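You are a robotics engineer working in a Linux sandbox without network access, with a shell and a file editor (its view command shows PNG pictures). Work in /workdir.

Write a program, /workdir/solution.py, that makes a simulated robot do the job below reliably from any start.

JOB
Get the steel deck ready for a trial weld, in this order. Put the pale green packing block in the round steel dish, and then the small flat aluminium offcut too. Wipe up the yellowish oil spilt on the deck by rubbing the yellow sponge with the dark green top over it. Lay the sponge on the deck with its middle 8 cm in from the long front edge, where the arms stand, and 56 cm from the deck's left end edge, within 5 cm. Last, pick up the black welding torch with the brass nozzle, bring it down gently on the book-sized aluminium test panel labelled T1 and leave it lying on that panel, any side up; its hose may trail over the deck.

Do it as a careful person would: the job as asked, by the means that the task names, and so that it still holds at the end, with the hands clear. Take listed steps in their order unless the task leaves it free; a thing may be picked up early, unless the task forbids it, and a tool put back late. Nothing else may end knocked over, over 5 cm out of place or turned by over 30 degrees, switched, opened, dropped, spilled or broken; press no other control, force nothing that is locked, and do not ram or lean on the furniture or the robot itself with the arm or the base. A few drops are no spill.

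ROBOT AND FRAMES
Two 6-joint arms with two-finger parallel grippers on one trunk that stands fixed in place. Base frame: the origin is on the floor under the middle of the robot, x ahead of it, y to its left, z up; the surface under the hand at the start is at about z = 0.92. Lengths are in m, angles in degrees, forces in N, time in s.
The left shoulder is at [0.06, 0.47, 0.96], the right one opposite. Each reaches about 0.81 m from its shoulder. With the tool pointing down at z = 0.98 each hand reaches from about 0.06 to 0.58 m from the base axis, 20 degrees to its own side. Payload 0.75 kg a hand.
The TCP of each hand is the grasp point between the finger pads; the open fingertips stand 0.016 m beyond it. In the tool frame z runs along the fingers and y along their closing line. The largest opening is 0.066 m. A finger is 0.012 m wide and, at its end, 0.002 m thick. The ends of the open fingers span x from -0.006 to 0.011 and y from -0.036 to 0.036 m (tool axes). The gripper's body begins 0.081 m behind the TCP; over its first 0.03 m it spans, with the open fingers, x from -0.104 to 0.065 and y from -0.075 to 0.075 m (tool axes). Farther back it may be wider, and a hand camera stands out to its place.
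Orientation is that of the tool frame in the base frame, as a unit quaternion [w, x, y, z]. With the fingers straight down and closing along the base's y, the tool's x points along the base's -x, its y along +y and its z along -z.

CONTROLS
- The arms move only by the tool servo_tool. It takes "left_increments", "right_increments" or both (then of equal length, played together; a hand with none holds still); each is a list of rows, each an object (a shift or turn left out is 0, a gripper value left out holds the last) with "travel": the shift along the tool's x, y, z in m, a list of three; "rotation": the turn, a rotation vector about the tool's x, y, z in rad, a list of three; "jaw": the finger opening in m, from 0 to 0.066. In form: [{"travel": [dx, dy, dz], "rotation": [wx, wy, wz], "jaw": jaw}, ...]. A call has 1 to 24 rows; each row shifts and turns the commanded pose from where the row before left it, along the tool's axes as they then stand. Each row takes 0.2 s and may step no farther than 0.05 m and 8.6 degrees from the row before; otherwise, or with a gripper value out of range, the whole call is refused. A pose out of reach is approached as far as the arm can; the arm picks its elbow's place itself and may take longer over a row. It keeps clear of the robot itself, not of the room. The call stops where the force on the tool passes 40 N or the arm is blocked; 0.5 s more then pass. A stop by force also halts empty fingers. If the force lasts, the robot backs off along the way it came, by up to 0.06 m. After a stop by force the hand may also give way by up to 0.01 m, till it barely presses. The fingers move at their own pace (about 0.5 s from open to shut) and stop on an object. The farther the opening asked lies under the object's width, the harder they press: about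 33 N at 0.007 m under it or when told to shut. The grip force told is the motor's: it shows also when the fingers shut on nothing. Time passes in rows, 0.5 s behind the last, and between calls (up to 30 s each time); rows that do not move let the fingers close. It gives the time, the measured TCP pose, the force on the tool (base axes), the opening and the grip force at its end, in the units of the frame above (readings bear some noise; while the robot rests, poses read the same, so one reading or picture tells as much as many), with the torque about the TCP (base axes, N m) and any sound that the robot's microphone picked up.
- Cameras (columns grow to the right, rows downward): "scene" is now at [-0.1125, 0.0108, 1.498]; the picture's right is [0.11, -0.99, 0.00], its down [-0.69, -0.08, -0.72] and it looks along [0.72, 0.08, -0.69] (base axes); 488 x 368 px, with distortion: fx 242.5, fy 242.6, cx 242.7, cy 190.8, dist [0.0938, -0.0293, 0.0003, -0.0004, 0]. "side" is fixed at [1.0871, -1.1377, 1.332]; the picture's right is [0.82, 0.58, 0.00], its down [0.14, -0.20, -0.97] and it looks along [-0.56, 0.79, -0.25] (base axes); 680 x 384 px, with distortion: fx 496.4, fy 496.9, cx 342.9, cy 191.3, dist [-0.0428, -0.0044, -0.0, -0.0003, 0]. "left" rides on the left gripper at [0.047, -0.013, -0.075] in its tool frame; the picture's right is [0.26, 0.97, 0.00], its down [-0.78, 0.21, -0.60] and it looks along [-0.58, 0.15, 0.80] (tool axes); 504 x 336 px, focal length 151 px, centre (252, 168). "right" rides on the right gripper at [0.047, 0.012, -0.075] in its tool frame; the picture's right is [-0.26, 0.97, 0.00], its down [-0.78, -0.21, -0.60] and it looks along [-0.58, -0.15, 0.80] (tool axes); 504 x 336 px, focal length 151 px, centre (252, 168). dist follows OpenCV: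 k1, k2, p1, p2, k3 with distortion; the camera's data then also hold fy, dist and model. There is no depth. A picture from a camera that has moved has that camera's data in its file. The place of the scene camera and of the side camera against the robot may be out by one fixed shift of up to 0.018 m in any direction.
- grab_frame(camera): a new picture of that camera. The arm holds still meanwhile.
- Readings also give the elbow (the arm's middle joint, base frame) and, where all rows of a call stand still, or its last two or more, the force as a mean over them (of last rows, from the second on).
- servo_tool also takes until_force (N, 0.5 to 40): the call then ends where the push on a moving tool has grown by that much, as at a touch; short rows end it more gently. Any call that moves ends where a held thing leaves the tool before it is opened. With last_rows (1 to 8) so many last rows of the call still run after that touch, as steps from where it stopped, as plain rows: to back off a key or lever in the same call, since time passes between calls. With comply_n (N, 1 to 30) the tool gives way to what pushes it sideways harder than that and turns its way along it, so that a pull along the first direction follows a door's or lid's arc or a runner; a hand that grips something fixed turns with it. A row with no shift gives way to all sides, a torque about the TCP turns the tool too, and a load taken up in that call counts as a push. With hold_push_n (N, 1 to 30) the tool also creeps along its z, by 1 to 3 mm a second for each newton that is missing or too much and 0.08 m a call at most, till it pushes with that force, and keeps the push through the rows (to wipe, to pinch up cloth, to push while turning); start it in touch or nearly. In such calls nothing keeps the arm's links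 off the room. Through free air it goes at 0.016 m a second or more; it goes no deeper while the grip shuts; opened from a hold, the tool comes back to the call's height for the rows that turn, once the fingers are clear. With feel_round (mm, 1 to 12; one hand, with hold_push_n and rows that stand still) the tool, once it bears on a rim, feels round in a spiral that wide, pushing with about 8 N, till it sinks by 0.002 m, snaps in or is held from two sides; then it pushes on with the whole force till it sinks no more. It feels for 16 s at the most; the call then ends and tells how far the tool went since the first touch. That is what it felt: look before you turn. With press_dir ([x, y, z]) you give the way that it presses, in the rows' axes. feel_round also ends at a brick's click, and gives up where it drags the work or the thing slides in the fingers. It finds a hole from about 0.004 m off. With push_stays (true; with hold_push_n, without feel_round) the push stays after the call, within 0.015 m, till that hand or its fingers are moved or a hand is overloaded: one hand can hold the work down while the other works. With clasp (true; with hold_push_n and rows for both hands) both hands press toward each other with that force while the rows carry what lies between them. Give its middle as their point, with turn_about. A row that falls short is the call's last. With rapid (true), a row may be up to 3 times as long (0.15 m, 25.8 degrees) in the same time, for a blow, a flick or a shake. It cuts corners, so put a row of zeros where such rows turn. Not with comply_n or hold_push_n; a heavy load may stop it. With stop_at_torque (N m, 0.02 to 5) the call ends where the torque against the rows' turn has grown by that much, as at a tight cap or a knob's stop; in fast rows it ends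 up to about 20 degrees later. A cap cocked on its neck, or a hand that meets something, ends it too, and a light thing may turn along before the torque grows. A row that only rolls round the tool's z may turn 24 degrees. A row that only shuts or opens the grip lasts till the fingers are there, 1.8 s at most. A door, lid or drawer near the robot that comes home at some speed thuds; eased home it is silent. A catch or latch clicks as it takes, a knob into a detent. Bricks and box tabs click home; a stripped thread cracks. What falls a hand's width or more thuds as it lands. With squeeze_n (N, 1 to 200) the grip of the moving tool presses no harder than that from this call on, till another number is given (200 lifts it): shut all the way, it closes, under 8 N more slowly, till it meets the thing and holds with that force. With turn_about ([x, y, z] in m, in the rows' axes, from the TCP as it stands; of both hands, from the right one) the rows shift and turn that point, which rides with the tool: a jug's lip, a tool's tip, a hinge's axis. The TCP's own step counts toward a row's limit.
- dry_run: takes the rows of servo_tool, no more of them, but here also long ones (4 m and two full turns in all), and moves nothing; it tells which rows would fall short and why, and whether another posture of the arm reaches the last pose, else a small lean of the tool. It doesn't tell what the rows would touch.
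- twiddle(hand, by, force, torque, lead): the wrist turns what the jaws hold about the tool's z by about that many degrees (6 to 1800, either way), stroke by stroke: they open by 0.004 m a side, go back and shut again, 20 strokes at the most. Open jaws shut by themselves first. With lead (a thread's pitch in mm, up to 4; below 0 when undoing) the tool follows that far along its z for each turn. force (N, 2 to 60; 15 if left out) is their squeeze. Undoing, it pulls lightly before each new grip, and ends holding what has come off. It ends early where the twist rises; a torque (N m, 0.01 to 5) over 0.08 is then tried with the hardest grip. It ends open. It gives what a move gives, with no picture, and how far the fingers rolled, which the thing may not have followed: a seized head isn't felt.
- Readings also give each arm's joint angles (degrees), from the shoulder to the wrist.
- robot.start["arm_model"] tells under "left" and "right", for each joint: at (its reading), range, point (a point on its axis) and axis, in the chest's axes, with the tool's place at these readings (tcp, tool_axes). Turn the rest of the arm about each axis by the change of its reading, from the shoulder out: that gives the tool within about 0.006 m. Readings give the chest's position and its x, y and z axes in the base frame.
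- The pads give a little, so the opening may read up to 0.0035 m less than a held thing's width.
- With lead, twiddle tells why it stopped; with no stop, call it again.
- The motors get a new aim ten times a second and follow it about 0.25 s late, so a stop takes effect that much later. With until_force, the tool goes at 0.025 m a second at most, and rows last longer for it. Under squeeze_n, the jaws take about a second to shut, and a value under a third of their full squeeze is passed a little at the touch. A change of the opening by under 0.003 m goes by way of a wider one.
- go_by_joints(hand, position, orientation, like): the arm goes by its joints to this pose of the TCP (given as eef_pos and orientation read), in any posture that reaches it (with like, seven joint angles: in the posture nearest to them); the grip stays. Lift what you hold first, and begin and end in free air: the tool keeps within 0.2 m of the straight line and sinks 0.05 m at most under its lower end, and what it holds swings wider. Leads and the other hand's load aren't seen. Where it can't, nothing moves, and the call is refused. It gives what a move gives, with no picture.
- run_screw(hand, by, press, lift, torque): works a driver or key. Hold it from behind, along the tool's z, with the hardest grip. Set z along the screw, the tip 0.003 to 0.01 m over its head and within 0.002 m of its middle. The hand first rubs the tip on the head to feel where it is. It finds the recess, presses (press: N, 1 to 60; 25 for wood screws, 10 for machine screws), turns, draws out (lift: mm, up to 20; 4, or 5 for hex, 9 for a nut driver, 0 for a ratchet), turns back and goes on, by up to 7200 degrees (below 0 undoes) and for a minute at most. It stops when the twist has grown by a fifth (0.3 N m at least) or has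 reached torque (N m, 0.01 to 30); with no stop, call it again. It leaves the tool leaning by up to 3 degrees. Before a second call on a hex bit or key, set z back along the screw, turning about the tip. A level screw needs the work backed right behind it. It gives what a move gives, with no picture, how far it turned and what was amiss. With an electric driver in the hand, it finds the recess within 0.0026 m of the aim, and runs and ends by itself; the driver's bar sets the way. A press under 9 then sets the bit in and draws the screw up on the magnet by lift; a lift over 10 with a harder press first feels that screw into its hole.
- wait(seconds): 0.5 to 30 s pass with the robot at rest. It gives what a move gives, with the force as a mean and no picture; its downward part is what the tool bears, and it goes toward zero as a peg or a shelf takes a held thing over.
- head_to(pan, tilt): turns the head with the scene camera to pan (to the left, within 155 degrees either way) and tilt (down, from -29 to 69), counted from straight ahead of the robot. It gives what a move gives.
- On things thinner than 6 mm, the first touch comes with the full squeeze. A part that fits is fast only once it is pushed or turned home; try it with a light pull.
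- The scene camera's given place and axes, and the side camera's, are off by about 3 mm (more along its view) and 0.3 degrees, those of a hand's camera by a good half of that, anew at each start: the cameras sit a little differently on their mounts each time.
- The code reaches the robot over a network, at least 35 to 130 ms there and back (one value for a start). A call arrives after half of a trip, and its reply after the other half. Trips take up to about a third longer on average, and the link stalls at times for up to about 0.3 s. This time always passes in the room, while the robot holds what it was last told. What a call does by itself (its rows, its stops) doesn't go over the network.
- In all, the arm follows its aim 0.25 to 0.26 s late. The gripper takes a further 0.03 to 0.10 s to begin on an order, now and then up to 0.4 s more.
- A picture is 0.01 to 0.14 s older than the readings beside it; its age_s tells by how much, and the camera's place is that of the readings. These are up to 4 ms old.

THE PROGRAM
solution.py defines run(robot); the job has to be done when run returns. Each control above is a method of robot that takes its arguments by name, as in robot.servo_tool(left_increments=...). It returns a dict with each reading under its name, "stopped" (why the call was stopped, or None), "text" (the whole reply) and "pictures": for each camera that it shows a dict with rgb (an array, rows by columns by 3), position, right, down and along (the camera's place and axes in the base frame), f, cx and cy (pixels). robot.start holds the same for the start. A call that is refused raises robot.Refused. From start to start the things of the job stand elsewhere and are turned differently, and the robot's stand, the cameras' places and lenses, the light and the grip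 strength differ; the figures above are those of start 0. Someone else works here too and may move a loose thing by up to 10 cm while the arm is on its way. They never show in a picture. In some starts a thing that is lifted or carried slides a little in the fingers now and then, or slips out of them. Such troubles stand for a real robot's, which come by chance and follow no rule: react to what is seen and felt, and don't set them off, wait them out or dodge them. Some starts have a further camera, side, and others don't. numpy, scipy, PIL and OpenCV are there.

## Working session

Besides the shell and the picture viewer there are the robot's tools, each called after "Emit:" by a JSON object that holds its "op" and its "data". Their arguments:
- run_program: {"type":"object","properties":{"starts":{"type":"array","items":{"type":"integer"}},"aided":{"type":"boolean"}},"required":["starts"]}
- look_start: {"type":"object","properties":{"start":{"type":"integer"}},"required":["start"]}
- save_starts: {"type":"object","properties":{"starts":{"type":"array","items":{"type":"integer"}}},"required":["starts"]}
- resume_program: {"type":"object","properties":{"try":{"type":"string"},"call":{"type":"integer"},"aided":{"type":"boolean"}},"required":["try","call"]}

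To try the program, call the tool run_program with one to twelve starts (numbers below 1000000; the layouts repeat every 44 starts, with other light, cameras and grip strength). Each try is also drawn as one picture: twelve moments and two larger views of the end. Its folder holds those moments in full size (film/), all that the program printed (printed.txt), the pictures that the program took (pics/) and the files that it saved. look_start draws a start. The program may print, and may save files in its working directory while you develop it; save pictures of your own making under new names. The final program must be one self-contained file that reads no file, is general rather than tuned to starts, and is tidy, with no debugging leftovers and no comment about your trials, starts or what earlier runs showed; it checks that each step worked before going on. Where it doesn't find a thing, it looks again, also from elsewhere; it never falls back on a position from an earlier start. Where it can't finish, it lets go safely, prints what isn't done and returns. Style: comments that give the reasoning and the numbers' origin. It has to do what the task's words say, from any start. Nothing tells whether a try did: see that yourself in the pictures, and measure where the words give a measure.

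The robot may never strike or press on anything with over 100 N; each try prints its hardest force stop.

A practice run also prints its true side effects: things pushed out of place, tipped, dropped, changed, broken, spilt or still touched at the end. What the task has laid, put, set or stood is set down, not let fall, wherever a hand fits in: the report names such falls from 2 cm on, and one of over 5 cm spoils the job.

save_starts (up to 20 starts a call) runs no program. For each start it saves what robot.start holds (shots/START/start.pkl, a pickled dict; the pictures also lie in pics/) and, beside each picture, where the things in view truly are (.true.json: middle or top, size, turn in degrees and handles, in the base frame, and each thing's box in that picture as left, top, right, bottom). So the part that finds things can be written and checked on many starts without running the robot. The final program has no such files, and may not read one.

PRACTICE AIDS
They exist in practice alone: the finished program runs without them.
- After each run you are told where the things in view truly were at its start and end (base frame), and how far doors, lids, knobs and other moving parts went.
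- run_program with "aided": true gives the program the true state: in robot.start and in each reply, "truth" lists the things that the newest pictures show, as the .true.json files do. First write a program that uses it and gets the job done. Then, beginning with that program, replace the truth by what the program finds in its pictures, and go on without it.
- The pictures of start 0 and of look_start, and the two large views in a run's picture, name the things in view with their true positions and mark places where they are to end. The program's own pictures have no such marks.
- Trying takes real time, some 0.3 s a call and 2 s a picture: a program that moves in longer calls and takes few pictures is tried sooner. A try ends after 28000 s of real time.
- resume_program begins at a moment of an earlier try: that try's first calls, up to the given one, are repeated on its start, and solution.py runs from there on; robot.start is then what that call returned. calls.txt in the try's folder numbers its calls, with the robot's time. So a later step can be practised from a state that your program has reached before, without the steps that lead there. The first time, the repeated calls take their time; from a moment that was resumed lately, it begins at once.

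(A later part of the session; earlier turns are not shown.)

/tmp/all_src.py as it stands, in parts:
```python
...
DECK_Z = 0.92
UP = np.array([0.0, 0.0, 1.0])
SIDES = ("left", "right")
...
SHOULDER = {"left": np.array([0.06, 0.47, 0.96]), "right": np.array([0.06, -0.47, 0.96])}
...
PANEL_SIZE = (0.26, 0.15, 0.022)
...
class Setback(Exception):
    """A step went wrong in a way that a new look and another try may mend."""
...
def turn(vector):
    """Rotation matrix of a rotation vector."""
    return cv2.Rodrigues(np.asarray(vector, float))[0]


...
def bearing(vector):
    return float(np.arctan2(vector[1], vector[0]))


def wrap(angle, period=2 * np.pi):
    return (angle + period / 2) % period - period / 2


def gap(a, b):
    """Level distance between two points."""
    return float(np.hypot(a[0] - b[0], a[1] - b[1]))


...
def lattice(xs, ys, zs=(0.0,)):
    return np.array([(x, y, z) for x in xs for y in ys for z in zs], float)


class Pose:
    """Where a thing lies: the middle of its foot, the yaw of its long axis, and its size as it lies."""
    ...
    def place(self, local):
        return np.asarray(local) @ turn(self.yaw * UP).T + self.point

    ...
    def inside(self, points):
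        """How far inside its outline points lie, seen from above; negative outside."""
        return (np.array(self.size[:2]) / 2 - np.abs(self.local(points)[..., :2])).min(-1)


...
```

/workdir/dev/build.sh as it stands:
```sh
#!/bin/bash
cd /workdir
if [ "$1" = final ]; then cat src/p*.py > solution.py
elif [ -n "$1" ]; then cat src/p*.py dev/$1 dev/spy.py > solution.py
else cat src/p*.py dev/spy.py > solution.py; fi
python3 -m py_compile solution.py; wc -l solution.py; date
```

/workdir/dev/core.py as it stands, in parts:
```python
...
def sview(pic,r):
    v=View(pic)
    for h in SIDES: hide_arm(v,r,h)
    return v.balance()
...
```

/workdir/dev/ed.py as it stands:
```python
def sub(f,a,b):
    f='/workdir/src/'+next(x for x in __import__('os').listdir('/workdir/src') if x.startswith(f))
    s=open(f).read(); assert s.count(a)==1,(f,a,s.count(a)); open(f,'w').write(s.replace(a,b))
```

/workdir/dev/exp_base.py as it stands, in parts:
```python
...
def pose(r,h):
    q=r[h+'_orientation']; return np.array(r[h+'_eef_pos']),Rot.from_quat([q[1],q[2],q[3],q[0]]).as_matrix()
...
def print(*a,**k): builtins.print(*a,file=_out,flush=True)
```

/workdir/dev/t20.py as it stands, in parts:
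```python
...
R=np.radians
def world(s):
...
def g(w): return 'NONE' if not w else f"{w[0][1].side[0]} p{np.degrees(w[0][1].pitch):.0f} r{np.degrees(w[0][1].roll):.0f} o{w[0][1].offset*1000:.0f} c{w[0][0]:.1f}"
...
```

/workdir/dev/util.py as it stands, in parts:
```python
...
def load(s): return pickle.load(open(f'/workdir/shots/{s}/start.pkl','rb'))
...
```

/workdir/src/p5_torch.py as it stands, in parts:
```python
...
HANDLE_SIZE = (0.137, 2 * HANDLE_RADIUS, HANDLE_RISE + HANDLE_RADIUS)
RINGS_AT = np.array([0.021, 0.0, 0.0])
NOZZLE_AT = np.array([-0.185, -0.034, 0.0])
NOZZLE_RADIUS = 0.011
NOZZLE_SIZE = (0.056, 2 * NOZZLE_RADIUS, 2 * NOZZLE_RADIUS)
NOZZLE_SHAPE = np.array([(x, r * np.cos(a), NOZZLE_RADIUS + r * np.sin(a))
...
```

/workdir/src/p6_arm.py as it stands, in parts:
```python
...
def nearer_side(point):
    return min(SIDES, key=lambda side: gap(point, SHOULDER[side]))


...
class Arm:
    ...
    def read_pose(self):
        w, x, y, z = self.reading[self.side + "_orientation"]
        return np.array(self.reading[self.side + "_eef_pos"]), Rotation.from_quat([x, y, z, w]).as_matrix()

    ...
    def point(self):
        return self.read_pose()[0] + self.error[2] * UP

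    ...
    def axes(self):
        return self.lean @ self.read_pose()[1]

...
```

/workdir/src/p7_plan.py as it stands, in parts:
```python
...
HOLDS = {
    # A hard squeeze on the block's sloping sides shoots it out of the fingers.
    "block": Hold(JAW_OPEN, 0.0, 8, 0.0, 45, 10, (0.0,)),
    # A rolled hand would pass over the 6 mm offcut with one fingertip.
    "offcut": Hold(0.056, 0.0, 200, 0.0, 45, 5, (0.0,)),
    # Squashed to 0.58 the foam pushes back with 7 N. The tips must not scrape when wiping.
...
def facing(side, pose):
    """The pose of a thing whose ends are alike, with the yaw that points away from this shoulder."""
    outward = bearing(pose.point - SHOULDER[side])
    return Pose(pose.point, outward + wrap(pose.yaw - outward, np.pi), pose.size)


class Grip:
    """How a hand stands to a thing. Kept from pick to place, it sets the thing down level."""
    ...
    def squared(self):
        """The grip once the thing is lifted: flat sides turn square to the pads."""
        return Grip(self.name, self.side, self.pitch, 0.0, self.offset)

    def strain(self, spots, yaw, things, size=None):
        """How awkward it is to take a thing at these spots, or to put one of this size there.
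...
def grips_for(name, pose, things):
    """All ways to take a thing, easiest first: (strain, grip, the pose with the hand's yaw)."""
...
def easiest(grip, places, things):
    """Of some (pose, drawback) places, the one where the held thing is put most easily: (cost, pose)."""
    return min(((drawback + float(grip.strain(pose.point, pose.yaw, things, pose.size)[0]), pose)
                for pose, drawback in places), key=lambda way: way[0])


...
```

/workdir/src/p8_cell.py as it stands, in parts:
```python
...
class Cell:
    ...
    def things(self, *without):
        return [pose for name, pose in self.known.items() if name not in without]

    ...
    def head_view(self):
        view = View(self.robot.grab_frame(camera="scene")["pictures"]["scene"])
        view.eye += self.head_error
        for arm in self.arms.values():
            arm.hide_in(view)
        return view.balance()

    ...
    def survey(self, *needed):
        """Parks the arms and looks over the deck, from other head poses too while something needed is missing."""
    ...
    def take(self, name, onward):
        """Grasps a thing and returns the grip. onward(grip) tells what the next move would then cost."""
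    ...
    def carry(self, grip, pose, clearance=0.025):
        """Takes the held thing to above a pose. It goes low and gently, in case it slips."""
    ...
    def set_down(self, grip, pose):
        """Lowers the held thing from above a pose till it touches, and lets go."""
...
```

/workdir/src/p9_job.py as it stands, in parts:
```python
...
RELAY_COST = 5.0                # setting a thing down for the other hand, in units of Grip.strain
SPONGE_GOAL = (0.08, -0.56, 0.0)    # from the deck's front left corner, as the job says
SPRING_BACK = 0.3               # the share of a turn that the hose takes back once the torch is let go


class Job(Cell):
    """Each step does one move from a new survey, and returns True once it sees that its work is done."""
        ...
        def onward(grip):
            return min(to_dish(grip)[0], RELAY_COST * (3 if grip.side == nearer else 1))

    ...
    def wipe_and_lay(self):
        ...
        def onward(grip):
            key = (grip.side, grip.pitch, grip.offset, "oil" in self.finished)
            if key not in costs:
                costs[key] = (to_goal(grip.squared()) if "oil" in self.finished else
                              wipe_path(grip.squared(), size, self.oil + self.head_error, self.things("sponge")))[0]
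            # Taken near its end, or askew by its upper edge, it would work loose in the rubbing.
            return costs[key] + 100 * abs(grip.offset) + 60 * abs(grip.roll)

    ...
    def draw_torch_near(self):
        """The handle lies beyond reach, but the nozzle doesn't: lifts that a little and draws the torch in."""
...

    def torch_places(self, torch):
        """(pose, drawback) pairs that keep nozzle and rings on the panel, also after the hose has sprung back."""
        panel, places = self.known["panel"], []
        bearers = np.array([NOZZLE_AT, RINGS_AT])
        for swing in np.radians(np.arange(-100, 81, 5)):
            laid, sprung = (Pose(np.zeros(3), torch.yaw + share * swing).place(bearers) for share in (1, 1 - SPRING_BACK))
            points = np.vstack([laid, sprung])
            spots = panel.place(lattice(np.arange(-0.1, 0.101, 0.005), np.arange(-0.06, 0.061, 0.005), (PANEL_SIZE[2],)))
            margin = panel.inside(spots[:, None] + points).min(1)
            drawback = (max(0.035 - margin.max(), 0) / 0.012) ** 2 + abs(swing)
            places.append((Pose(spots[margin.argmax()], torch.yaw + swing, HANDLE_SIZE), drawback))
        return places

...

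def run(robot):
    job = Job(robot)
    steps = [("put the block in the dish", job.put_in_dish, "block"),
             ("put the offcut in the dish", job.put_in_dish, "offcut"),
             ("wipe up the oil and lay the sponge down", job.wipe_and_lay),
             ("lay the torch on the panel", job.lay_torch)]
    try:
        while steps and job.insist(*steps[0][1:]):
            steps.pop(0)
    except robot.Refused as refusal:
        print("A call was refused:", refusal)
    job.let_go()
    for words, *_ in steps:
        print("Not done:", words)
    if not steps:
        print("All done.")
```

View /workdir/start0/pics/000_scene.png

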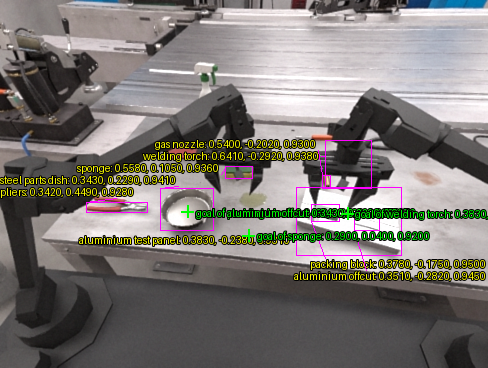

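```bash
cd /workdir; ls runs/013_start19 runs/013_start19/film; cat runs/013_start19/printed.txt | head -30; python3 -c "
import json;d=json.load(open('shots/19/pics/000_scene.true.json')) if 0 else None
import glob;f=glob.glob('shots/19/**/*scene*.true.json',recursive=True)[0];print(json.dumps(json.load(open(f)))[:2500])"
```

```text
runs/013_start19:
calls.txt
film
film.png
log.pkl
out.txt
pics
printed.txt
solution.py

runs/013_start19/film:
00_0s.png
01_36s.png
02_54s.png
03_90s.png
04_130s.png
05_184s.png
06_232s.png
07_308s.png
08_378s.png
09_457s.png
10_497s.png
11_543s.png
All done.
{"time_s": 0.0, "things": [{"name": "packing block", "centre": [0.404, -0.365, 0.95], "size": [0.072, 0.04, 0.016], "yaw": 87.0, "tilt": 0, "foot_top_z": [0.942, 0.958], "box": [350, 204, 378, 217]}, {"name": "steel parts dish", "centre": [0.294, 0.141, 0.941], "size": [0.15, 0.146, 0.042], "yaw": -105.0, "tilt": 0, "foot_top_z": [0.92, 0.962], "box": [187, 206, 235, 247]}, {"name": "aluminium offcut", "centre": [0.41, -0.255, 0.945], "size": [0.06, 0.024, 0.006], "yaw": 87.0, "tilt": 0, "foot_top_z": [0.942, 0.948], "box": [319, 203, 339, 211]}, {"name": "sponge", "centre": [0.461, 0.152, 0.936], "corners": [[0.506, 0.122, 0.923], [0.506, 0.182, 0.923], [0.416, 0.182, 0.937], [0.416, 0.122, 0.923]], "top_z": 0.952, "box": [207, 183, 227, 205]}, {"name": "steel deck", "top": [0.57, -0.2, 0.92], "size": [1.4, 0.64], "yaw": -90.0}, {"name": "welding torch", "centre": [0.641, -0.342, 0.938], "size": [0.203, 0.038, 0.276], "yaw": -90.0, "tilt": 92, "foot_top_z": [0.909, 0.966], "handles": [[0.707, -0.366, 0.941]], "box": [315, 150, 353, 192]}, {"name": "aluminium test panel", "centre": [0.387, -0.304, 0.931], "size": [0.26, 0.15, 0.022], "yaw": 87.0, "tilt": 0, "foot_top_z": [0.92, 0.942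], "box": [303, 196, 398, 241]}, {"name": "gas nozzle", "centre": [0.54, -0.252, 0.93], "size": [0.022, 0.022, 0.056], "yaw": -90.0, "tilt": 92, "foot_top_z": [0.917, 0.942], "box": [315, 179, 323, 192]}, {"name": "torch trigger", "centre": [0.662, -0.353, 0.939], "moves": "slides", "axis": [0.74, 0.67, 0.0], "now": -0.0, "shut_open": [0.0, 0.005], "box": [335, 164, 343, 170]}, {"name": "pliers", "centre": [0.342, 0.399, 0.928], "size": [0.173, 0.04, 0.016], "yaw": -90.0, "tilt": 1, "foot_top_z": [0.918, 0.937], "handles": [[0.35, 0.439, 0.927]], "box": [118, 211, 168, 220]}]}
```

View /workdir/runs/013_start19/film.png

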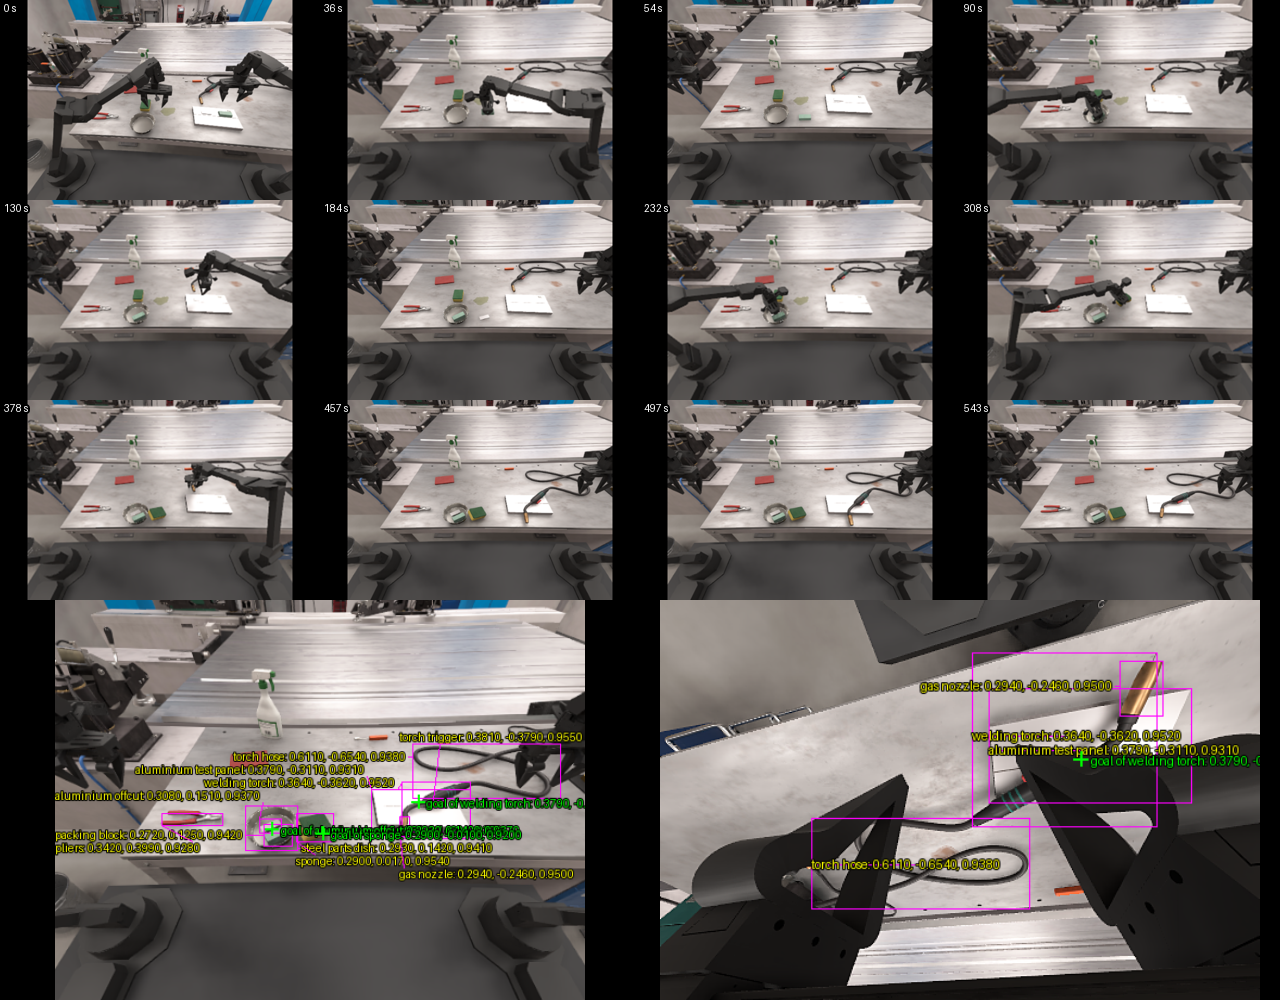

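```bash
cd /workdir/dev && time python3 t20.py
```

```text
0 [ 0.57 -0.15] r p0 r0 o0 c0.1|r p0 r0 o0 c0.1|l p40 r5 o0 c4.1|r p20 r0 o12 c0.8 wipe (np.float64(1.1), 'l', 25) gap 97 99 pan -70 [ 0.383 -0.238]
1 [ 0.57 -0.15] r p0 r0 o0 c0.1|r p0 r0 o0 c0.1|l p0 r0 o0 c0.2|r p20 r0 o12 c0.8 wipe (np.float64(1.4), 'l', 25) gap 48 112 pan -68 [ 0.341 -0.179]
2 [ 0.62 -0.3 ] r p0 r0 o0 c0.5|r p0 r0 o0 c0.4|l p55 r0 o-28 c8.3|r p20 r0 o12 c0.6 wipe (np.float64(0.8), 'r', 15) gap 121 122 pan -55 [ 0.449 -0.419]
3 [ 0.62 -0.3 ] r p0 r0 o0 c0.0|r p0 r0 o0 c0.0|r p55 r0 o-28 c9.5|r p20 r0 o12 c0.6 wipe (np.float64(0.8), 'r', 15) gap 59 129 pan 54 [ 0.375 -0.35 ]
4 [ 0.57 -0.3 ] r p0 r0 o0 c0.1|r p0 r0 o0 c0.2|l p25 r0 o0 c1.5|r p5 r0 o12 c0.1 wipe (np.float64(0.3), 'r', 15) gap 52 121 pan -69 [ 0.36  -0.336]
5 [ 0.57 -0.2 ] r p0 r0 o0 c0.2|r p0 r0 o0 c0.3|l p10 r0 o0 c0.3|r p15 r0 o12 c0.4 wipe (np.float64(1.3), 'r', 25) gap 88 127 pan -56 [ 0.38  -0.285]
6 [ 0.57 -0.15] r p0 r0 o0 c0.2|r p0 r0 o0 c0.1|l p0 r0 o0 c0.2|r p20 r0 o12 c0.8 wipe (np.float64(1.1), 'l', 25) gap 113 130 pan -63 [ 0.366 -0.253]
7 [ 0.57 -0.15] r p0 r0 o0 c0.2|r p0 r0 o0 c0.4|l p30 r0 o0 c1.8|r p20 r0 o12 c0.8 wipe (np.float64(1.1), 'l', 25) gap 171 120 pan -49 [ 0.397 -0.325]
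8 [ 0.57 -0.05] r p0 r0 o0 c0.2|r p0 r0 o0 c0.1|l p5 r0 o0 c0.2|r p40 r0 o12 c2.9 wipe (np.float64(0.3), 'l', 15) gap 102 101 pan -49 [ 0.287 -0.167]
9 [ 0.57 -0.05] r p5 r0 o0 c0.1|r p0 r0 o0 c0.0|l p0 r0 o0 c0.0|r p40 r0 o12 c2.9 wipe (np.float64(0.3), 'l', 15) gap 108 135 pan -74 [ 0.354 -0.141]
10 [ 0.57 -0.25] r p0 r0 o0 c0.1|r p0 r0 o0 c0.2|r p55 r0 o-10 c6.2|r p10 r0 o12 c0.2 wipe (np.float64(0.7), 'r', 15) gap 161 124 pan -86 [ 0.356 -0.412]
11 [ 0.57 -0.15] r p0 r0 o0 c0.3|r p0 r0 o0 c0.2|l p0 r0 o0 c0.1|r p20 r0 o12 c0.8 wipe (np.float64(1.1), 'l', 25) gap 81 109 pan -36 [ 0.308 -0.192]
12 [ 0.62 -0.2 ] r p0 r0 o0 c0.0|r p0 r0 o0 c0.0|l p20 r5 o0 c2.2|r p25 r0 o12 c1.3 wipe (np.float64(2.2), 'r', 35) gap 53 112 pan 50 [ 0.388 -0.228]
13 [ 0.62 -0.1 ] r p0 r0 o0 c0.2|r p0 r0 o0 c0.3|l p30 r0 o0 c1.6|r p40 r0 o12 c3.0 wipe (np.float64(1.1), 'l', 25) gap 90 122 pan -44 [ 0.371 -0.216]
14 [ 0.57 -0.25] r p0 r0 o0 c0.1|r p0 r0 o0 c0.1|l p25 r0 o0 c1.3|r p10 r0 o12 c0.2 wipe (np.float64(0.7), 'r', 15) gap 80 89 pan -81 [ 0.357 -0.315]
15 [ 0.57 -0.15] r p0 r0 o0 c0.1|r p0 r0 o0 c0.2|l p0 r0 o0 c0.3|r p20 r0 o12 c0.8 wipe (np.float64(1.1), 'l', 25) gap 89 88 pan -58 [ 0.364 -0.234]
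16 [ 0.62 -0.1 ] r p0 r0 o0 c0.1|r p20 r0 o0 c0.9|l p40 r15 o0 c8.1|r p40 r0 o12 c3.0 wipe (np.float64(1.8), 'l', 25) gap 39 70 pan -69 [ 0.422 -0.126]
17 [ 0.57 -0.3 ] r p0 r0 o0 c0.3|r p0 r0 o0 c0.2|l p20 r10 o0 c2.8|r p5 r0 o12 c0.1 wipe (np.float64(2.5), 'r', 15) gap 10 125 pan -59 [ 0.386 -0.305]
18 [ 0.57 -0.3 ] r p0 r0 o0 c0.3|r p0 r0 o0 c0.5|l p35 r0 o0 c2.7|r p5 r0 o12 c0.1 wipe (np.float64(0.3), 'r', 15) gap 68 89 pan -51 [ 0.371 -0.371]
19 [ 0.57 -0.2 ] r p0 r0 o0 c0.3|r p0 r0 o0 c0.2|l p10 r0 o0 c0.3|r p15 r0 o12 c0.4 wipe (np.float64(1.3), 'r', 25) gap 109 96 pan -59 [ 0.387 -0.304]
20 [ 0.57 -0.25] r p0 r0 o0 c0.1|r p0 r0 o0 c0.1|l p30 r-10 o0 c3.5|r p10 r0 o12 c0.2 wipe (np.float64(0.7), 'r', 15) gap 85 112 pan -79 [ 0.357 -0.319]
21 [ 0.57 -0.15] r p0 r0 o0 c0.0|r p0 r0 o0 c0.0|l p0 r0 o0 c0.9|r p20 r0 o12 c0.8 wipe (np.float64(1.1), 'l', 25) gap 48 107 pan 57 [ 0.332 -0.194]
22 [ 0.57 -0.25] r p0 r0 o0 c0.2|r p0 r0 o0 c0.1|l p5 r5 o0 c1.7|r p10 r0 o12 c0.2 wipe (np.float64(0.7), 'r', 15) gap 163 137 pan 16 [ 0.324 -0.331]
23 [ 0.57 -0.25] r p0 r0 o0 c0.4|r p0 r0 o0 c0.2|l p10 r-15 o0 c3.8|r p10 r0 o12 c0.2 wipe (np.float64(0.7), 'r', 15) gap 132 155 pan -23 [ 0.356 -0.402]
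24 [ 0.57 -0.25] r p0 r0 o0 c0.4|r p0 r0 o0 c0.2|l p5 r0 o0 c0.3|r p10 r0 o12 c0.2 wipe (np.float64(0.7), 'r', 15) gap 135 111 pan -58 [ 0.321 -0.378]
25 [ 0.57 -0.25] r p0 r0 o0 c0.1|r p0 r0 o0 c0.2|l p30 r0 o0 c1.7|r p10 r0 o12 c0.2 wipe (np.float64(0.9), 'r', 15) gap 24 99 pan -57 [ 0.347 -0.269]
26 [ 0.57 -0.15] r p0 r0 o0 c0.0|r p0 r0 o0 c0.1|l p0 r0 o0 c0.2|r p20 r0 o12 c0.8 wipe (np.float64(1.1), 'l', 25) gap 97 145 pan -69 [ 0.335 -0.227]
27 [ 0.57 -0.3 ] r p0 r0 o0 c0.3|r p0 r0 o0 c0.5|l p55 r0 o0 c5.8|r p5 r0 o12 c0.1 wipe (np.float64(0.3), 'r', 15) gap 54 117 pan -42 [ 0.33  -0.351]
28 [ 0.57 -0.15] r p0 r0 o0 c0.2|r p0 r0 o0 c0.1|l p5 r0 o0 c0.2|r p20 r0 o12 c0.8 wipe (np.float64(1.1), 'l', 25) gap 129 112 pan 26 [ 0.326 -0.208]
29 [ 0.57 -0.25] r p0 r0 o0 c0.3|r p0 r0 o0 c0.4|l p40 r0 o0 c2.6|r p10 r0 o12 c0.2 wipe (np.float64(0.7), 'r', 15) gap 82 132 pan -26 [ 0.331 -0.285]
30 [ 0.57 -0.3 ] r p0 r0 o0 c0.4|r p0 r0 o0 c0.4|l p20 r15 o0 c3.6|r p5 r0 o12 c0.1 wipe (np.float64(0.3), 'r', 15) gap 121 76 pan -53 [ 0.391 -0.421]
31 [ 0.57 -0.2 ] r p0 r0 o0 c0.1|r p0 r0 o0 c0.1|l p35 r-15 o0 c4.5|r p15 r0 o12 c0.4 wipe (np.float64(1.3), 'r', 25) gap 80 136 pan 44 [ 0.321 -0.245]
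32 [ 0.57 -0.25] r p0 r0 o0 c0.1|r p0 r0 o0 c0.2|l p25 r0 o0 c1.5|r p10 r0 o12 c0.2 wipe (np.float64(1.1), 'r', 25) gap 32 96 pan -64 [ 0.381 -0.273]
33 [ 0.57 -0.15] r p0 r0 o0 c0.0|r p0 r0 o0 c0.1|l p10 r0 o0 c0.2|r p20 r0 o12 c0.8 wipe (np.float64(1.1), 'l', 25) gap 67 96 pan -65 [ 0.292 -0.194]
34 [ 0.57 -0.15] r p0 r0 o0 c0.1|r p0 r0 o0 c0.0|l p0 r0 o0 c0.0|r p20 r0 o12 c0.8 wipe (np.float64(1.1), 'l', 25) gap 231 124 pan 30 [ 0.318 -0.316]
35 [ 0.57 -0.15] r p0 r0 o0 c0.1|r p0 r0 o0 c0.2|l p35 r0 o0 c2.2|r p20 r0 o12 c0.8 wipe (np.float64(1.7), 'l', 25) gap 27 92 pan -48 [ 0.346 -0.179]
36 [ 0.57 -0.3 ] r p0 r0 o0 c0.4|r p0 r0 o0 c0.3|l p20 r0 o0 c0.9|r p5 r0 o12 c0.1 wipe (np.float64(0.3), 'r', 15) gap 182 94 pan -55 [ 0.317 -0.481]
37 [ 0.62 -0.1 ] r p0 r0 o0 c0.1|r p0 r0 o0 c0.1|l p20 r0 o0 c0.6|r p40 r0 o12 c3.0 wipe (np.float64(1.1), 'l', 25) gap 156 69 pan -79 [ 0.388 -0.238]
38 [ 0.57 -0.15] r p0 r0 o0 c0.1|r p0 r0 o0 c0.1|l p30 r-10 o0 c3.3|r p20 r0 o12 c0.8 wipe (np.float64(1.1), 'l', 25) gap 211 145 pan 31 [ 0.328 -0.298]
39 [ 0.62 -0.25] r p0 r0 o0 c0.3|r p0 r0 o0 c0.5|l p40 r0 o0 c2.8|r p20 r0 o12 c0.8 wipe (np.float64(1.3), 'r', 25) gap 131 144 pan -52 [ 0.425 -0.383]
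40 [ 0.57 -0.25] r p0 r0 o0 c0.3|r p0 r0 o0 c0.2|l p35 r0 o0 c2.3|r p10 r0 o12 c0.2 wipe (np.float64(1.1), 'r', 25) gap 24 97 pan -55 [ 0.366 -0.272]
41 [ 0.57 -0.15] r p0 r0 o0 c0.0|r p0 r0 o0 c0.0|l p0 r0 o0 c0.0|r p20 r0 o12 c0.8 wipe (np.float64(1.1), 'l', 25) gap 68 130 pan -86 [ 0.359 -0.207]
42 [ 0.57 -0.15] r p0 r0 o0 c0.2|r p0 r0 o0 c0.4|NONE|r p20 r0 o12 c0.8 wipe (np.float64(1.1), 'l', 25) gap 86 121 pan -38 [ 0.333 -0.265]
43 [ 0.57 -0.25] r p0 r0 o0 c0.1|r p0 r0 o0 c0.1|l p5 r0 o0 c0.2|r p10 r0 o12 c0.2 wipe (np.float64(4.4), 'r', 25) gap 4 113 pan 35 [ 0.334 -0.198]
real	0m19.163s
user	0m18.903s
sys	0m0.148s
```

```bash
cd /workdir/dev && cat > /tmp/e2.py <<'EOF'
from ed import sub
s=open('/workdir/src/p9_job.py').read()
a=s.index('    def torch_places');b=s.index('def run(robot)')
new='''    def torch_margins(self, spots, yaw):
        """How far inside the panel the rings, the torch's middle and its nozzle's root are, with the handle at these spots."""
        return [self.known["panel"].inside(spots + Pose(np.zeros(3), yaw).place(local))
                for local in (RINGS_AT, TORCH_MIDDLE_AT, NOZZLE_ROOT_AT)]

    def torch_places(self, torch, spring_back):
        """(pose, drawback) pairs that keep the torch on the panel, also once the hose has taken back that share of the turn."""
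        spots = self.known["panel"].place(lattice(np.arange(-0.12, 0.121, 0.005), np.arange(-0.07, 0.071, 0.005),
                                                  (PANEL_SIZE[2],)))
        places = []
        for swing in np.radians(np.arange(-70, 71, 5)):
            drawback = abs(swing)
            for share in (1, 1 - spring_back):
                rings, middle, nozzle = self.torch_margins(spots, torch.yaw + share * swing)
                # The handle must bear. The light nozzle should too, but may stand out over the edge.
                drawback = (drawback + (np.maximum(0.015 - rings, 0) / 0.01) ** 2 + (np.maximum(0.06 - middle, 0) / 0.025) ** 2
                            + np.clip(0.02 - nozzle, 0, 0.05) / 0.025)
            places.append((Pose(spots[drawback.argmin()], torch.yaw + swing, HANDLE_SIZE), drawback.min()))
        return places

    def lay_torch(self):
        self.survey("panel", "torch", "nozzle")
        torch = self.known["torch"]
        rings, middle, nozzle = self.torch_margins(torch.point, torch.yaw)
        if "torch" in self.finished and rings > -0.01 and middle > 0.025 and (nozzle > -0.01 or self.torch_tries > 1):
            return True
        ways = grips_for("torch", torch, self.things("torch", "nozzle"))
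        if not ways or ways[0][0] > 6.5:
            self.draw_torch_near()
            return False
        self.finished.discard("torch")
        grip = self.take("torch", lambda grip: 0.0)
        arm = self.arms[grip.side]
        nozzle = self.known.pop("nozzle")
        held = Pose(arm.point, bearing(np.cross(arm.axes[:, 1], UP)))
        # The round handle may be rolled a little on the way. A nozzle that lay higher than the handle is dipped level.
        dip = np.clip((nozzle.point[2] - torch.point[2]) / -NOZZLE_AT[0], 0.0, None)
        places = self.torch_places(held, 0.8 if self.torch_tries else 0.4)
        options = [Grip("torch", grip.side, grip.pitch - dip, grip.roll + roll, grip.offset)
                   for roll in np.radians((-15, 0, 15))]
        (cost, pose), grip = min(((easiest(option, places, self.things()), option) for option in options),
                                 key=lambda way: way[0][0] + 4 * abs(way[1].roll - grip.roll))
        if cost == np.inf:
            raise Setback("the panel is out of reach")
        # Turned too far and back again, the torch drags the hose round, which then has less to spring back.
        beyond = np.clip(wrap(pose.yaw - held.yaw), -0.6, 0.6)
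        self.carry(grip, Pose(pose.place((0, 0.1 * beyond, 0)), pose.yaw + beyond, pose.size), 0.035)
        self.carry(grip, pose, 0.035)
        self.set_down(grip, pose)
        self.finished.add("torch")
        self.torch_tries += 1
        return False


'''
s=s[:a]+new+s[b:]
s=s.replace('''SPRING_BACK = 0.3               # the share of a turn that the hose takes back once the torch is let go
''','')
open('/workdir/src/p9_job.py','w').write(s)
sub('p5','''NOZZLE_RADIUS = 0.011
''','''NOZZLE_ROOT_AT = np.array([-0.165, -0.02, 0.0])
TORCH_MIDDLE_AT = np.array([-0.06, -0.015, 0.0])
NOZZLE_RADIUS = 0.011
''')
EOF
PYTHONPATH=/workdir/dev python3 /tmp/e2.py
cat > t28.py <<'EOF'
from t20 import *
class Rb: start=load(0)
def job(s):
    D,k,oil=world(s);j=Job(Rb);j.known=k;j.oil=np.repeat(oil,5,0);d=load(s)
    j.corner=Pose(D+(-.36,.75,0),0);return j,D,d
for s in range(44):
    j,D,d=job(s);k=j.known
    for n in('block','offcut','sponge','torch','nozzle'):k.pop(n)
    held=Pose((0,0,0),R(-44));pl=j.torch_places(held,.4)
    c,p=min((easiest(Grip('torch','right',R(15),R(r),RINGS_AT[0]),pl,j.things()) for r in(-10,5,20)),key=lambda w:w[0])
    m=lambda y:(1000*np.array(j.torch_margins(p.point,y))).round().astype(int)
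    print(s,'pan',round(np.degrees(wrap(k['panel'].yaw-R(-34),np.pi))),'c%.1f'%c,'swing',round(np.degrees(p.yaw-held.yaw)),m(p.yaw),m(held.yaw+.6*(p.yaw-held.yaw)),m(held.yaw))
EOF
python3 t28.py
```

```text
0 pan -70 c2.5 swing -45 [20 55 51] [14 70 18] [  7  66 -28]
1 pan -68 c2.6 swing -40 [19 58 34] [13 71 16] [  7  66 -26]
2 pan -55 c1.5 swing -20 [16 64 37] [14 70 18] [10 72 -6]
3 pan 54 c1.7 swing 40 [31 51 41] [27 67 19] [ 21  63 -30]
4 pan -69 c2.3 swing -45 [20 54 25] [14 70 21] [  7  66 -27]
5 pan -56 c1.8 swing -25 [17 61 23] [14 69 23] [10 71 -8]
6 pan -63 c2.1 swing -35 [19 58 55] [14 70 21] [  8  68 -19]
7 pan -49 c1.4 swing -10 [15 67 28] [14 70 18] [12 74  6]
8 pan -49 c1.7 swing -15 [16 68 35] [17 73 20] [17 71  1]
9 pan -74 c3.0 swing -50 [20 54 30] [13 71 16] [  6  64 -32]
10 pan -86 c3.2 swing -70 [28 51 48] [18 74 11] [ 10  50 -45]
11 pan -36 c1.2 swing 0 [16 65 35] [16 65 35] [16 65 35]
12 pan 50 c1.6 swing 30 [24 52 32] [21 64 19] [ 17  71 -18]
13 pan -44 c1.3 swing -5 [15 67 28] [14 69 23] [13 71 16]
14 pan -81 c3.1 swing -55 [19 56 60] [12 74  8] [  5  50 -38]
15 pan -58 c1.9 swing -25 [16 62 42] [14 70 18] [  9  64 -11]
16 pan -69 c2.7 swing -45 [20 54 40] [14 70 21] [  7  66 -27]
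17 pan -59 c1.8 swing -30 [18 59 51] [14 69 23] [  9  70 -13]
18 pan -51 c1.4 swing -15 [16 65 35] [14 70 21] [11 74  2]
19 pan -59 c1.8 swing -30 [18 59 51] [14 69 23] [  9  70 -13]
20 pan -79 c3.0 swing -55 [20 54 45] [13 72 12] [  5  64 -36]
21 pan 57 c1.9 swing 45 [32 49 30] [27 67 19] [ 21  61 -34]
22 pan 16 c1.1 swing 0 [41 63 23] [41 63 23] [41 63 23]
23 pan -23 c1.0 swing 0 [55 62 24] [55 62 24] [55 62 24]
24 pan -58 c1.7 swing -25 [17 62 42] [14 70 18] [  9  70 -11]
25 pan -57 c1.8 swing -25 [17 61 25] [14 70 21] [10 71 -9]
26 pan -69 c2.5 swing -45 [20 54 40] [14 70 21] [  7  66 -27]
27 pan -42 c1.1 swing 0 [14 70 21] [14 70 21] [14 70 21]
28 pan 26 c1.2 swing 0 [28 63 25] [28 63 25] [28 63 25]
29 pan -26 c1.1 swing 0 [49 64 22] [49 64 22] [49 64 22]
30 pan -53 c1.4 swing -20 [17 62 42] [14 69 23] [11 73 -2]
31 pan 44 c1.4 swing 20 [23 56 39] [21 64 19] [18 75 -7]
32 pan -64 c2.1 swing -35 [18 59 51] [14 70 18] [  8  68 -20]
33 pan -65 c2.4 swing -35 [15 60 50] [13 71 16] [  8  57 -22]
34 pan 30 c1.1 swing 0 [22 62 21] [22 62 21] [22 62 21]
35 pan -48 c1.5 swing -10 [15 66 29] [14 70 21] [12 74  8]
36 pan -55 c1.4 swing -20 [16 64 37] [14 70 18] [10 72 -6]
37 pan -79 c3.1 swing -60 [19 49 60] [14 70 18] [  5  47 -36]
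38 pan 31 c1.1 swing 0 [19 63 22] [19 63 22] [19 63 22]
39 pan -52 c1.4 swing -15 [15 66 32] [14 70 18] [11 74  0]
40 pan -55 c1.7 swing -20 [16 64 37] [14 70 18] [10 72 -6]
41 pan -86 c3.7 swing 70 [23 56 39] [ 16  69 -21] [ 15  50 -50]
42 pan -38 c1.2 swing 0 [20 71 24] [20 71 24] [20 71 24]
43 pan 35 c1.3 swing 5 [17 57 26] [16 59 24] [15 62 17]
```

```bash
cd /workdir/dev && cat > t29.py <<'EOF'
from t20 import *
class Rb: start=load(0)
class Sim(Job):
    def survey(s,*n): pass
    def take(s,name,onward):
        ways=grips_for(name,s.known[name],s.things(name))
        ways=[way for side in SIDES for way in [way for way in ways if way[1].side == side][:30]]
        c,grip,pl=min(ways,key=lambda w:w[0]+onward(w[1]))
        s.held_size=s.known.pop(name).size;s.arms[grip.side].reading=dict(Rb.start,**{grip.side+'_eef_pos':pl.point})
        s.o.append(f"take {grip.side[0]} p{np.degrees(grip.pitch):.0f} r{np.degrees(grip.roll):.0f} o{grip.offset*1000:.0f} c{c:.1f}+{onward(grip):.1f}");return grip
    def carry(s,*a): pass
    def set_down(s,g,p): s.known[g.name]=p;s.o.append(f"put({p.point[0]:.2f},{p.point[1]:.2f},{np.degrees(wrap(p.yaw)):.0f}) c{g.strain(p.point,p.yaw,s.things(g.name),p.size)[0]:.1f}")
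    def wipe(s,g,size): s.finished.add('oil');s.o.append('WIPE')
    def swing_sponge(s):
        side=nearer_side(s.known['sponge'].point);p=facing(side,s.known['sponge']);o=bearing(p.point-SHOULDER[side]);a=np.clip(wrap(p.yaw-o),-.9,.9)
        s.known['sponge']=Pose(Pose(p.place((-.03,0,0)),p.yaw-a).place((.03,0,0)),p.yaw-a,p.size);s.o.append('SWING')
import sys
for s in (map(int,sys.argv[1:]) if sys.argv[1:] else range(44)):
    D,k,oil=world(s);j=Sim(Rb);j.known=k;j.oil=np.repeat(oil,5,0);j.corner=Pose(D+(-.36,.75,0),0);j.o=[]
    d=load(s);v=sview(d['pictures']['scene'],d);v.green=v.green*0;v.light=v.light*0+1;j.overview=v
    for n in('block','offcut'):k.pop(n)
    t=time.time()
    try:
        for i in range(5):
            if j.wipe_and_lay(): break
        else: j.o.append('FAIL')
    except Setback as e: j.o.append(str(e))
    print(s,D[:2],' '.join(j.o),'off %.0f'%(1000*gap(k['sponge'].point,j.corner.place(SPONGE_GOAL))) if 'sponge' in k else '','%.1fs'%(time.time()-t))
EOF
python3 t29.py
```

```text
0 [ 0.57 -0.15] take l p35 r0 o0 c4.7+1.8 WIPE put(0.29,0.04,-60) c1.8 off 0 1.0s
1 [ 0.57 -0.15] take l p20 r0 o0 c0.8+1.7 WIPE put(0.29,0.04,-60) c0.6 off 0 1.0s
2 [ 0.62 -0.3 ] take l p55 r0 o-28 c8.3+10.0 put(0.39,-0.06,-90) c6.4 take r p15 r0 o0 c0.4+0.8 WIPE put(0.34,-0.11,60) c0.3 off 0 4.3s
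3 [ 0.62 -0.3 ] take r p55 r0 o-28 c9.5+9.2 WIPE put(0.34,-0.11,60) c6.2 off 0 0.4s
4 [ 0.57 -0.3 ] take l p25 r0 o0 c1.5+10.0 put(0.35,-0.05,-75) c1.6 take r p10 r0 o0 c0.3+0.2 WIPE put(0.29,-0.11,60) c0.2 off 0 5.4s
5 [ 0.57 -0.2 ] take l p30 r0 o0 c1.4+2.4 WIPE put(0.29,-0.01,-60) c1.4 off 0 1.2s
6 [ 0.57 -0.15] take l p20 r0 o0 c0.8+1.5 WIPE put(0.29,0.04,-60) c0.6 off 0 1.0s
7 [ 0.57 -0.15] take l p30 r0 o0 c1.8+1.4 WIPE put(0.29,0.04,-60) c1.4 off 0 1.2s
8 [ 0.57 -0.05] take l p5 r0 o0 c0.2+0.3 WIPE put(0.29,0.14,-60) c0.0 off 0 1.1s
9 [ 0.57 -0.05] take l p5 r0 o0 c0.1+0.3 WIPE put(0.29,0.14,-60) c0.0 off 0 1.0s
10 [ 0.57 -0.25] take r p50 r0 o0 c6.9+3.8 WIPE put(0.29,-0.06,60) c3.8 off 0 0.9s
11 [ 0.57 -0.15] take l p20 r0 o0 c0.7+1.5 WIPE put(0.29,0.04,-60) c0.6 off 0 1.1s
12 [ 0.62 -0.2 ] take l p40 r0 o0 c2.8+3.3 WIPE put(0.34,-0.01,-60) c2.4 off 0 1.0s
13 [ 0.62 -0.1 ] take l p30 r0 o0 c1.6+1.4 WIPE put(0.34,0.09,-60) c1.4 off 0 1.1s
14 [ 0.57 -0.25] take l p40 r0 o0 c2.5+3.8 WIPE put(0.29,-0.06,-80) c2.4 off 0 2.1s
15 [ 0.57 -0.15] take l p20 r0 o0 c0.9+1.5 WIPE put(0.29,0.04,-60) c0.6 off 0 1.1s
16 [ 0.62 -0.1 ] take l p40 r15 o0 c8.1+10.0 put(0.56,0.34,-30) c2.4 take l p20 r0 o0 c0.6+2.1 WIPE put(0.34,0.09,-60) c0.6 off 0 3.8s
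17 [ 0.57 -0.3 ] take l p20 r10 o0 c2.8+10.0 put(0.32,-0.05,-90) c1.8 take r p10 r0 o0 c0.2+2.6 WIPE put(0.29,-0.11,60) c0.2 off 0 5.2s
18 [ 0.57 -0.3 ] take r p55 r0 o0 c6.9+5.1 WIPE put(0.29,-0.11,60) c4.6 off 0 2.1s
19 [ 0.57 -0.2 ] take l p30 r0 o0 c1.4+2.4 WIPE put(0.29,-0.01,-60) c1.4 off 0 1.2s
20 [ 0.57 -0.25] take l p45 r0 o0 c3.9+3.6 WIPE put(0.29,-0.06,-60) c3.0 off 0 1.4s
21 [ 0.57 -0.15] take l p20 r0 o0 c1.4+1.5 WIPE put(0.29,0.04,-60) c0.6 off 0 1.0s
22 [ 0.57 -0.25] take l p5 r5 o0 c1.7+10.0 put(0.27,0.01,-90) c0.2 take r p15 r0 o0 c0.4+0.7 WIPE put(0.29,-0.06,60) c0.3 off 0 5.1s
23 [ 0.57 -0.25] take l p10 r-15 o0 c3.8+10.0 put(0.30,0.03,-90) c0.2 take r p20 r0 o0 c0.7+0.6 WIPE put(0.29,-0.06,60) c0.6 off 0 6.0s
24 [ 0.57 -0.25] take l p5 r0 o0 c0.3+10.0 put(0.48,0.24,-30) c0.0 take l p0 r0 o0 c0.0+10.0 put(0.48,0.24,-30) c0.0 take l p0 r0 o0 c0.0+10.0 put(0.48,0.24,-30) c0.0 take l p0 r0 o0 c0.0+10.0 put(0.48,0.24,-30) c0.0 take l p0 r0 o0 c0.0+10.0 put(0.48,0.24,-30) c0.0 FAIL off 351 16.2s
25 [ 0.57 -0.25] take l p40 r0 o0 c2.5+5.5 WIPE put(0.29,-0.06,-40) c2.4 off 0 1.0s
26 [ 0.57 -0.15] take l p20 r0 o0 c0.8+1.5 WIPE put(0.29,0.04,-60) c0.6 off 0 1.1s
27 [ 0.57 -0.3 ] take l p55 r0 o0 c5.8+5.8 WIPE put(0.29,-0.11,-40) c4.7 off 0 0.9s
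28 [ 0.57 -0.15] take l p20 r0 o0 c0.7+1.5 WIPE put(0.29,0.04,-60) c0.6 off 0 1.0s
29 [ 0.57 -0.25] take l p40 r0 o0 c2.6+3.8 WIPE put(0.29,-0.06,-60) c2.4 off 0 1.1s
30 [ 0.57 -0.3 ] take l p20 r15 o0 c3.6+10.0 put(0.27,0.19,-90) c0.7 take r p50 r0 o0 c6.3+3.8 WIPE put(0.29,-0.11,60) c3.8 off 0 5.3s
31 [ 0.57 -0.2 ] take l p40 r0 o0 c5.1+2.4 WIPE put(0.29,-0.01,-60) c2.4 off 0 1.0s
32 [ 0.57 -0.25] take l p40 r0 o0 c2.6+4.8 WIPE put(0.29,-0.06,-60) c2.4 off 0 1.4s
33 [ 0.57 -0.15] take l p20 r0 o0 c0.6+1.5 WIPE put(0.29,0.04,-60) c0.6 off 0 1.0s
34 [ 0.57 -0.15] take l p20 r0 o0 c0.6+1.5 WIPE put(0.29,0.04,-60) c0.6 off 0 0.9s
35 [ 0.57 -0.15] take l p30 r0 o0 c2.6+1.8 WIPE put(0.29,0.04,-60) c1.4 off 0 1.0s
36 [ 0.57 -0.3 ] take l p20 r0 o0 c0.9+10.0 put(0.47,0.07,-105) c3.8 take r p45 r0 o0 c5.4+3.0 WIPE put(0.29,-0.11,60) c3.0 off 0 4.9s
37 [ 0.62 -0.1 ] take l p20 r0 o0 c0.6+1.4 WIPE put(0.34,0.09,-60) c0.6 off 0 1.0s
38 [ 0.57 -0.15] take l p30 r0 o0 c3.8+1.4 WIPE put(0.29,0.04,-60) c1.4 off 0 0.8s
39 [ 0.62 -0.25] take l p45 r0 o0 c3.1+6.5 WIPE put(0.34,-0.06,-60) c3.0 off 0 0.9s
40 [ 0.57 -0.25] take l p40 r0 o0 c2.5+5.3 WIPE put(0.29,-0.06,-80) c2.4 off 0 1.0s
41 [ 0.57 -0.15] take l p20 r0 o0 c0.6+1.5 WIPE put(0.29,0.04,-60) c0.6 off 0 0.9s
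42 [ 0.57 -0.15] SWING take l p40 r0 o0 c4.2+2.4 WIPE put(0.29,0.04,-60) c2.4 off 0 1.0s
43 [ 0.57 -0.25] take l p5 r0 o0 c0.2+10.0 put(0.33,-0.00,0) c3.5 take r p25 r0 o0 c1.4+4.4 WIPE put(0.29,-0.06,60) c0.9 off 0 5.1s
```

```bash
cd /workdir/dev && cat > /tmp/e3.py <<'EOF'
from ed import sub
sub('p8','''            # The few easiest grips of each hand are enough to choose from.
            ways = [way for side in SIDES for way in [way for way in ways if way[1].side == side][:30]]
            _, grip, planned = min(ways, key=lambda way: way[0] + onward(way[1]))
''','''            _, grip, planned = min(ways, key=lambda way: way[0] + onward(way[1]))
''')
sub('p7','''    """All ways to take a thing, easiest first: (strain, grip, the pose with the hand's yaw)."""
    hold, ways = HOLDS[name], []
''','''    """Ways to take a thing, easiest first: (strain, grip, the pose with the hand's yaw).

    Of each hand and pitch, only the plain grip and the easiest rolled or shifted one are kept.
    """
    hold, ways = HOLDS[name], {}
''')
sub('p7','''            ways.append((float(grip.strain(faced.point, faced.yaw, things)[0]), grip, faced))
    return sorted((way for way in ways if way[0] < np.inf), key=lambda way: way[0])
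''','''            strain, kind = float(grip.strain(faced.point, faced.yaw, things)[0]), (side, pitch, roll != 0 or offset < 0)
            if strain < ways.get(kind, [np.inf])[0]:
                ways[kind] = (strain, grip, faced)
    return sorted(ways.values(), key=lambda way: way[0])
''')
sub('p9','''            return costs[key] + 100 * abs(grip.offset) + 60 * abs(grip.roll)
''','''            return costs[key] + 200 * abs(grip.offset) + 60 * abs(grip.roll)

        def by_relay(grip):
            """It is set down about midway between the arms and taken anew."""
            yaw = bearing(MIDWAY - SHOULDER[grip.side])
            return 2 * RELAY_COST + min(grip.squared().strain(MIDWAY, yaw, [], size)[0], RELAY_COST)
''')
sub('p9','''lambda grip: min(onward(grip), 2 * RELAY_COST))''','''lambda grip: onward(grip) if onward(grip) < 2 * RELAY_COST else by_relay(grip))''')
sub('p9','''SPONGE_GOAL =''','''MIDWAY = np.array([0.37, 0.0, DECK_Z])
SPONGE_GOAL =''')
EOF
PYTHONPATH=/workdir/dev python3 /tmp/e3.py; sed -i '/ways=\[way for side/d' t29.py; python3 t29.py | awk 'NF>16 || /p5[05]/'
```

```text
2 [ 0.62 -0.3 ] take l p55 r0 o-28 c8.3+15.0 put(0.39,-0.06,-90) c6.4 take r p15 r0 o0 c0.4+0.8 WIPE put(0.34,-0.11,60) c0.3 off 0 4.7s
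3 [ 0.62 -0.3 ] take r p55 r0 o-28 c9.5+15.0 put(0.42,-0.05,45) c6.2 take r p20 r0 o0 c0.6+0.7 WIPE put(0.34,-0.11,60) c0.6 off 0 3.9s
4 [ 0.57 -0.3 ] take l p20 r0 o0 c1.6+10.7 put(0.35,-0.05,-75) c2.4 take r p10 r0 o0 c0.3+0.2 WIPE put(0.29,-0.11,60) c0.2 off 0 6.2s
5 [ 0.57 -0.2 ] take l p30 r0 o0 c1.4+2.4 WIPE put(0.29,-0.01,-60) c1.4 off 0 1.6s
10 [ 0.57 -0.25] take r p50 r0 o0 c6.9+3.8 WIPE put(0.29,-0.06,60) c3.8 off 0 0.6s
12 [ 0.62 -0.2 ] take l p40 r0 o0 c2.8+3.3 WIPE put(0.34,-0.01,-60) c2.4 off 0 1.1s
13 [ 0.62 -0.1 ] take l p30 r0 o0 c1.6+1.4 WIPE put(0.34,0.09,-60) c1.4 off 0 1.2s
16 [ 0.62 -0.1 ] take l p40 r15 o0 c8.1+12.4 put(0.56,0.34,-30) c2.4 take l p20 r0 o0 c0.6+2.1 WIPE put(0.34,0.09,-60) c0.6 off 0 3.5s
17 [ 0.57 -0.3 ] take l p20 r10 o0 c2.8+10.7 put(0.32,-0.05,-90) c1.8 take r p10 r0 o0 c0.2+2.6 WIPE put(0.29,-0.11,60) c0.2 off 0 6.0s
18 [ 0.57 -0.3 ] take l p50 r0 o0 c3.9+7.0 WIPE put(0.29,-0.11,-80) c4.0 off 0 1.6s
19 [ 0.57 -0.2 ] take l p30 r0 o0 c1.4+2.4 WIPE put(0.29,-0.01,-60) c1.4 off 0 1.4s
23 [ 0.57 -0.25] take l p20 r-15 o0 c4.0+10.7 put(0.32,0.01,-90) c0.7 take r p20 r0 o0 c0.6+0.6 WIPE put(0.29,-0.06,60) c0.6 off 0 6.3s
27 [ 0.57 -0.3 ] take l p55 r0 o0 c5.8+5.8 WIPE put(0.29,-0.11,-40) c4.7 off 0 0.7s
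30 [ 0.57 -0.3 ] take l p20 r15 o0 c3.6+10.7 put(0.27,0.19,-90) c0.7 take r p50 r0 o0 c6.3+3.8 WIPE put(0.29,-0.11,60) c3.8 off 0 5.0s
31 [ 0.57 -0.2 ] take l p40 r0 o0 c5.1+2.4 WIPE put(0.29,-0.01,-60) c2.4 off 0 0.8s
36 [ 0.57 -0.3 ] take l p50 r0 o0 c3.9+7.0 WIPE put(0.29,-0.11,-40) c3.8 off 0 1.4s
37 [ 0.62 -0.1 ] take l p20 r0 o0 c0.6+1.4 WIPE put(0.34,0.09,-60) c0.6 off 0 1.3s
39 [ 0.62 -0.25] take l p50 r0 o0 c4.0+5.1 WIPE put(0.34,-0.06,-80) c3.8 off 0 1.0s
42 [ 0.57 -0.15] SWING take l p40 r0 o0 c4.2+2.4 WIPE put(0.29,0.04,-60) c2.4 off 0 1.0s
```

```bash
cd /workdir && dev/build.sh && python3 -m pyflakes /tmp/all_src.py 2>&1 | head
```

```text
1592 solution.py
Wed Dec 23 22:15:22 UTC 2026
python3.13: No module named pyflakes
```

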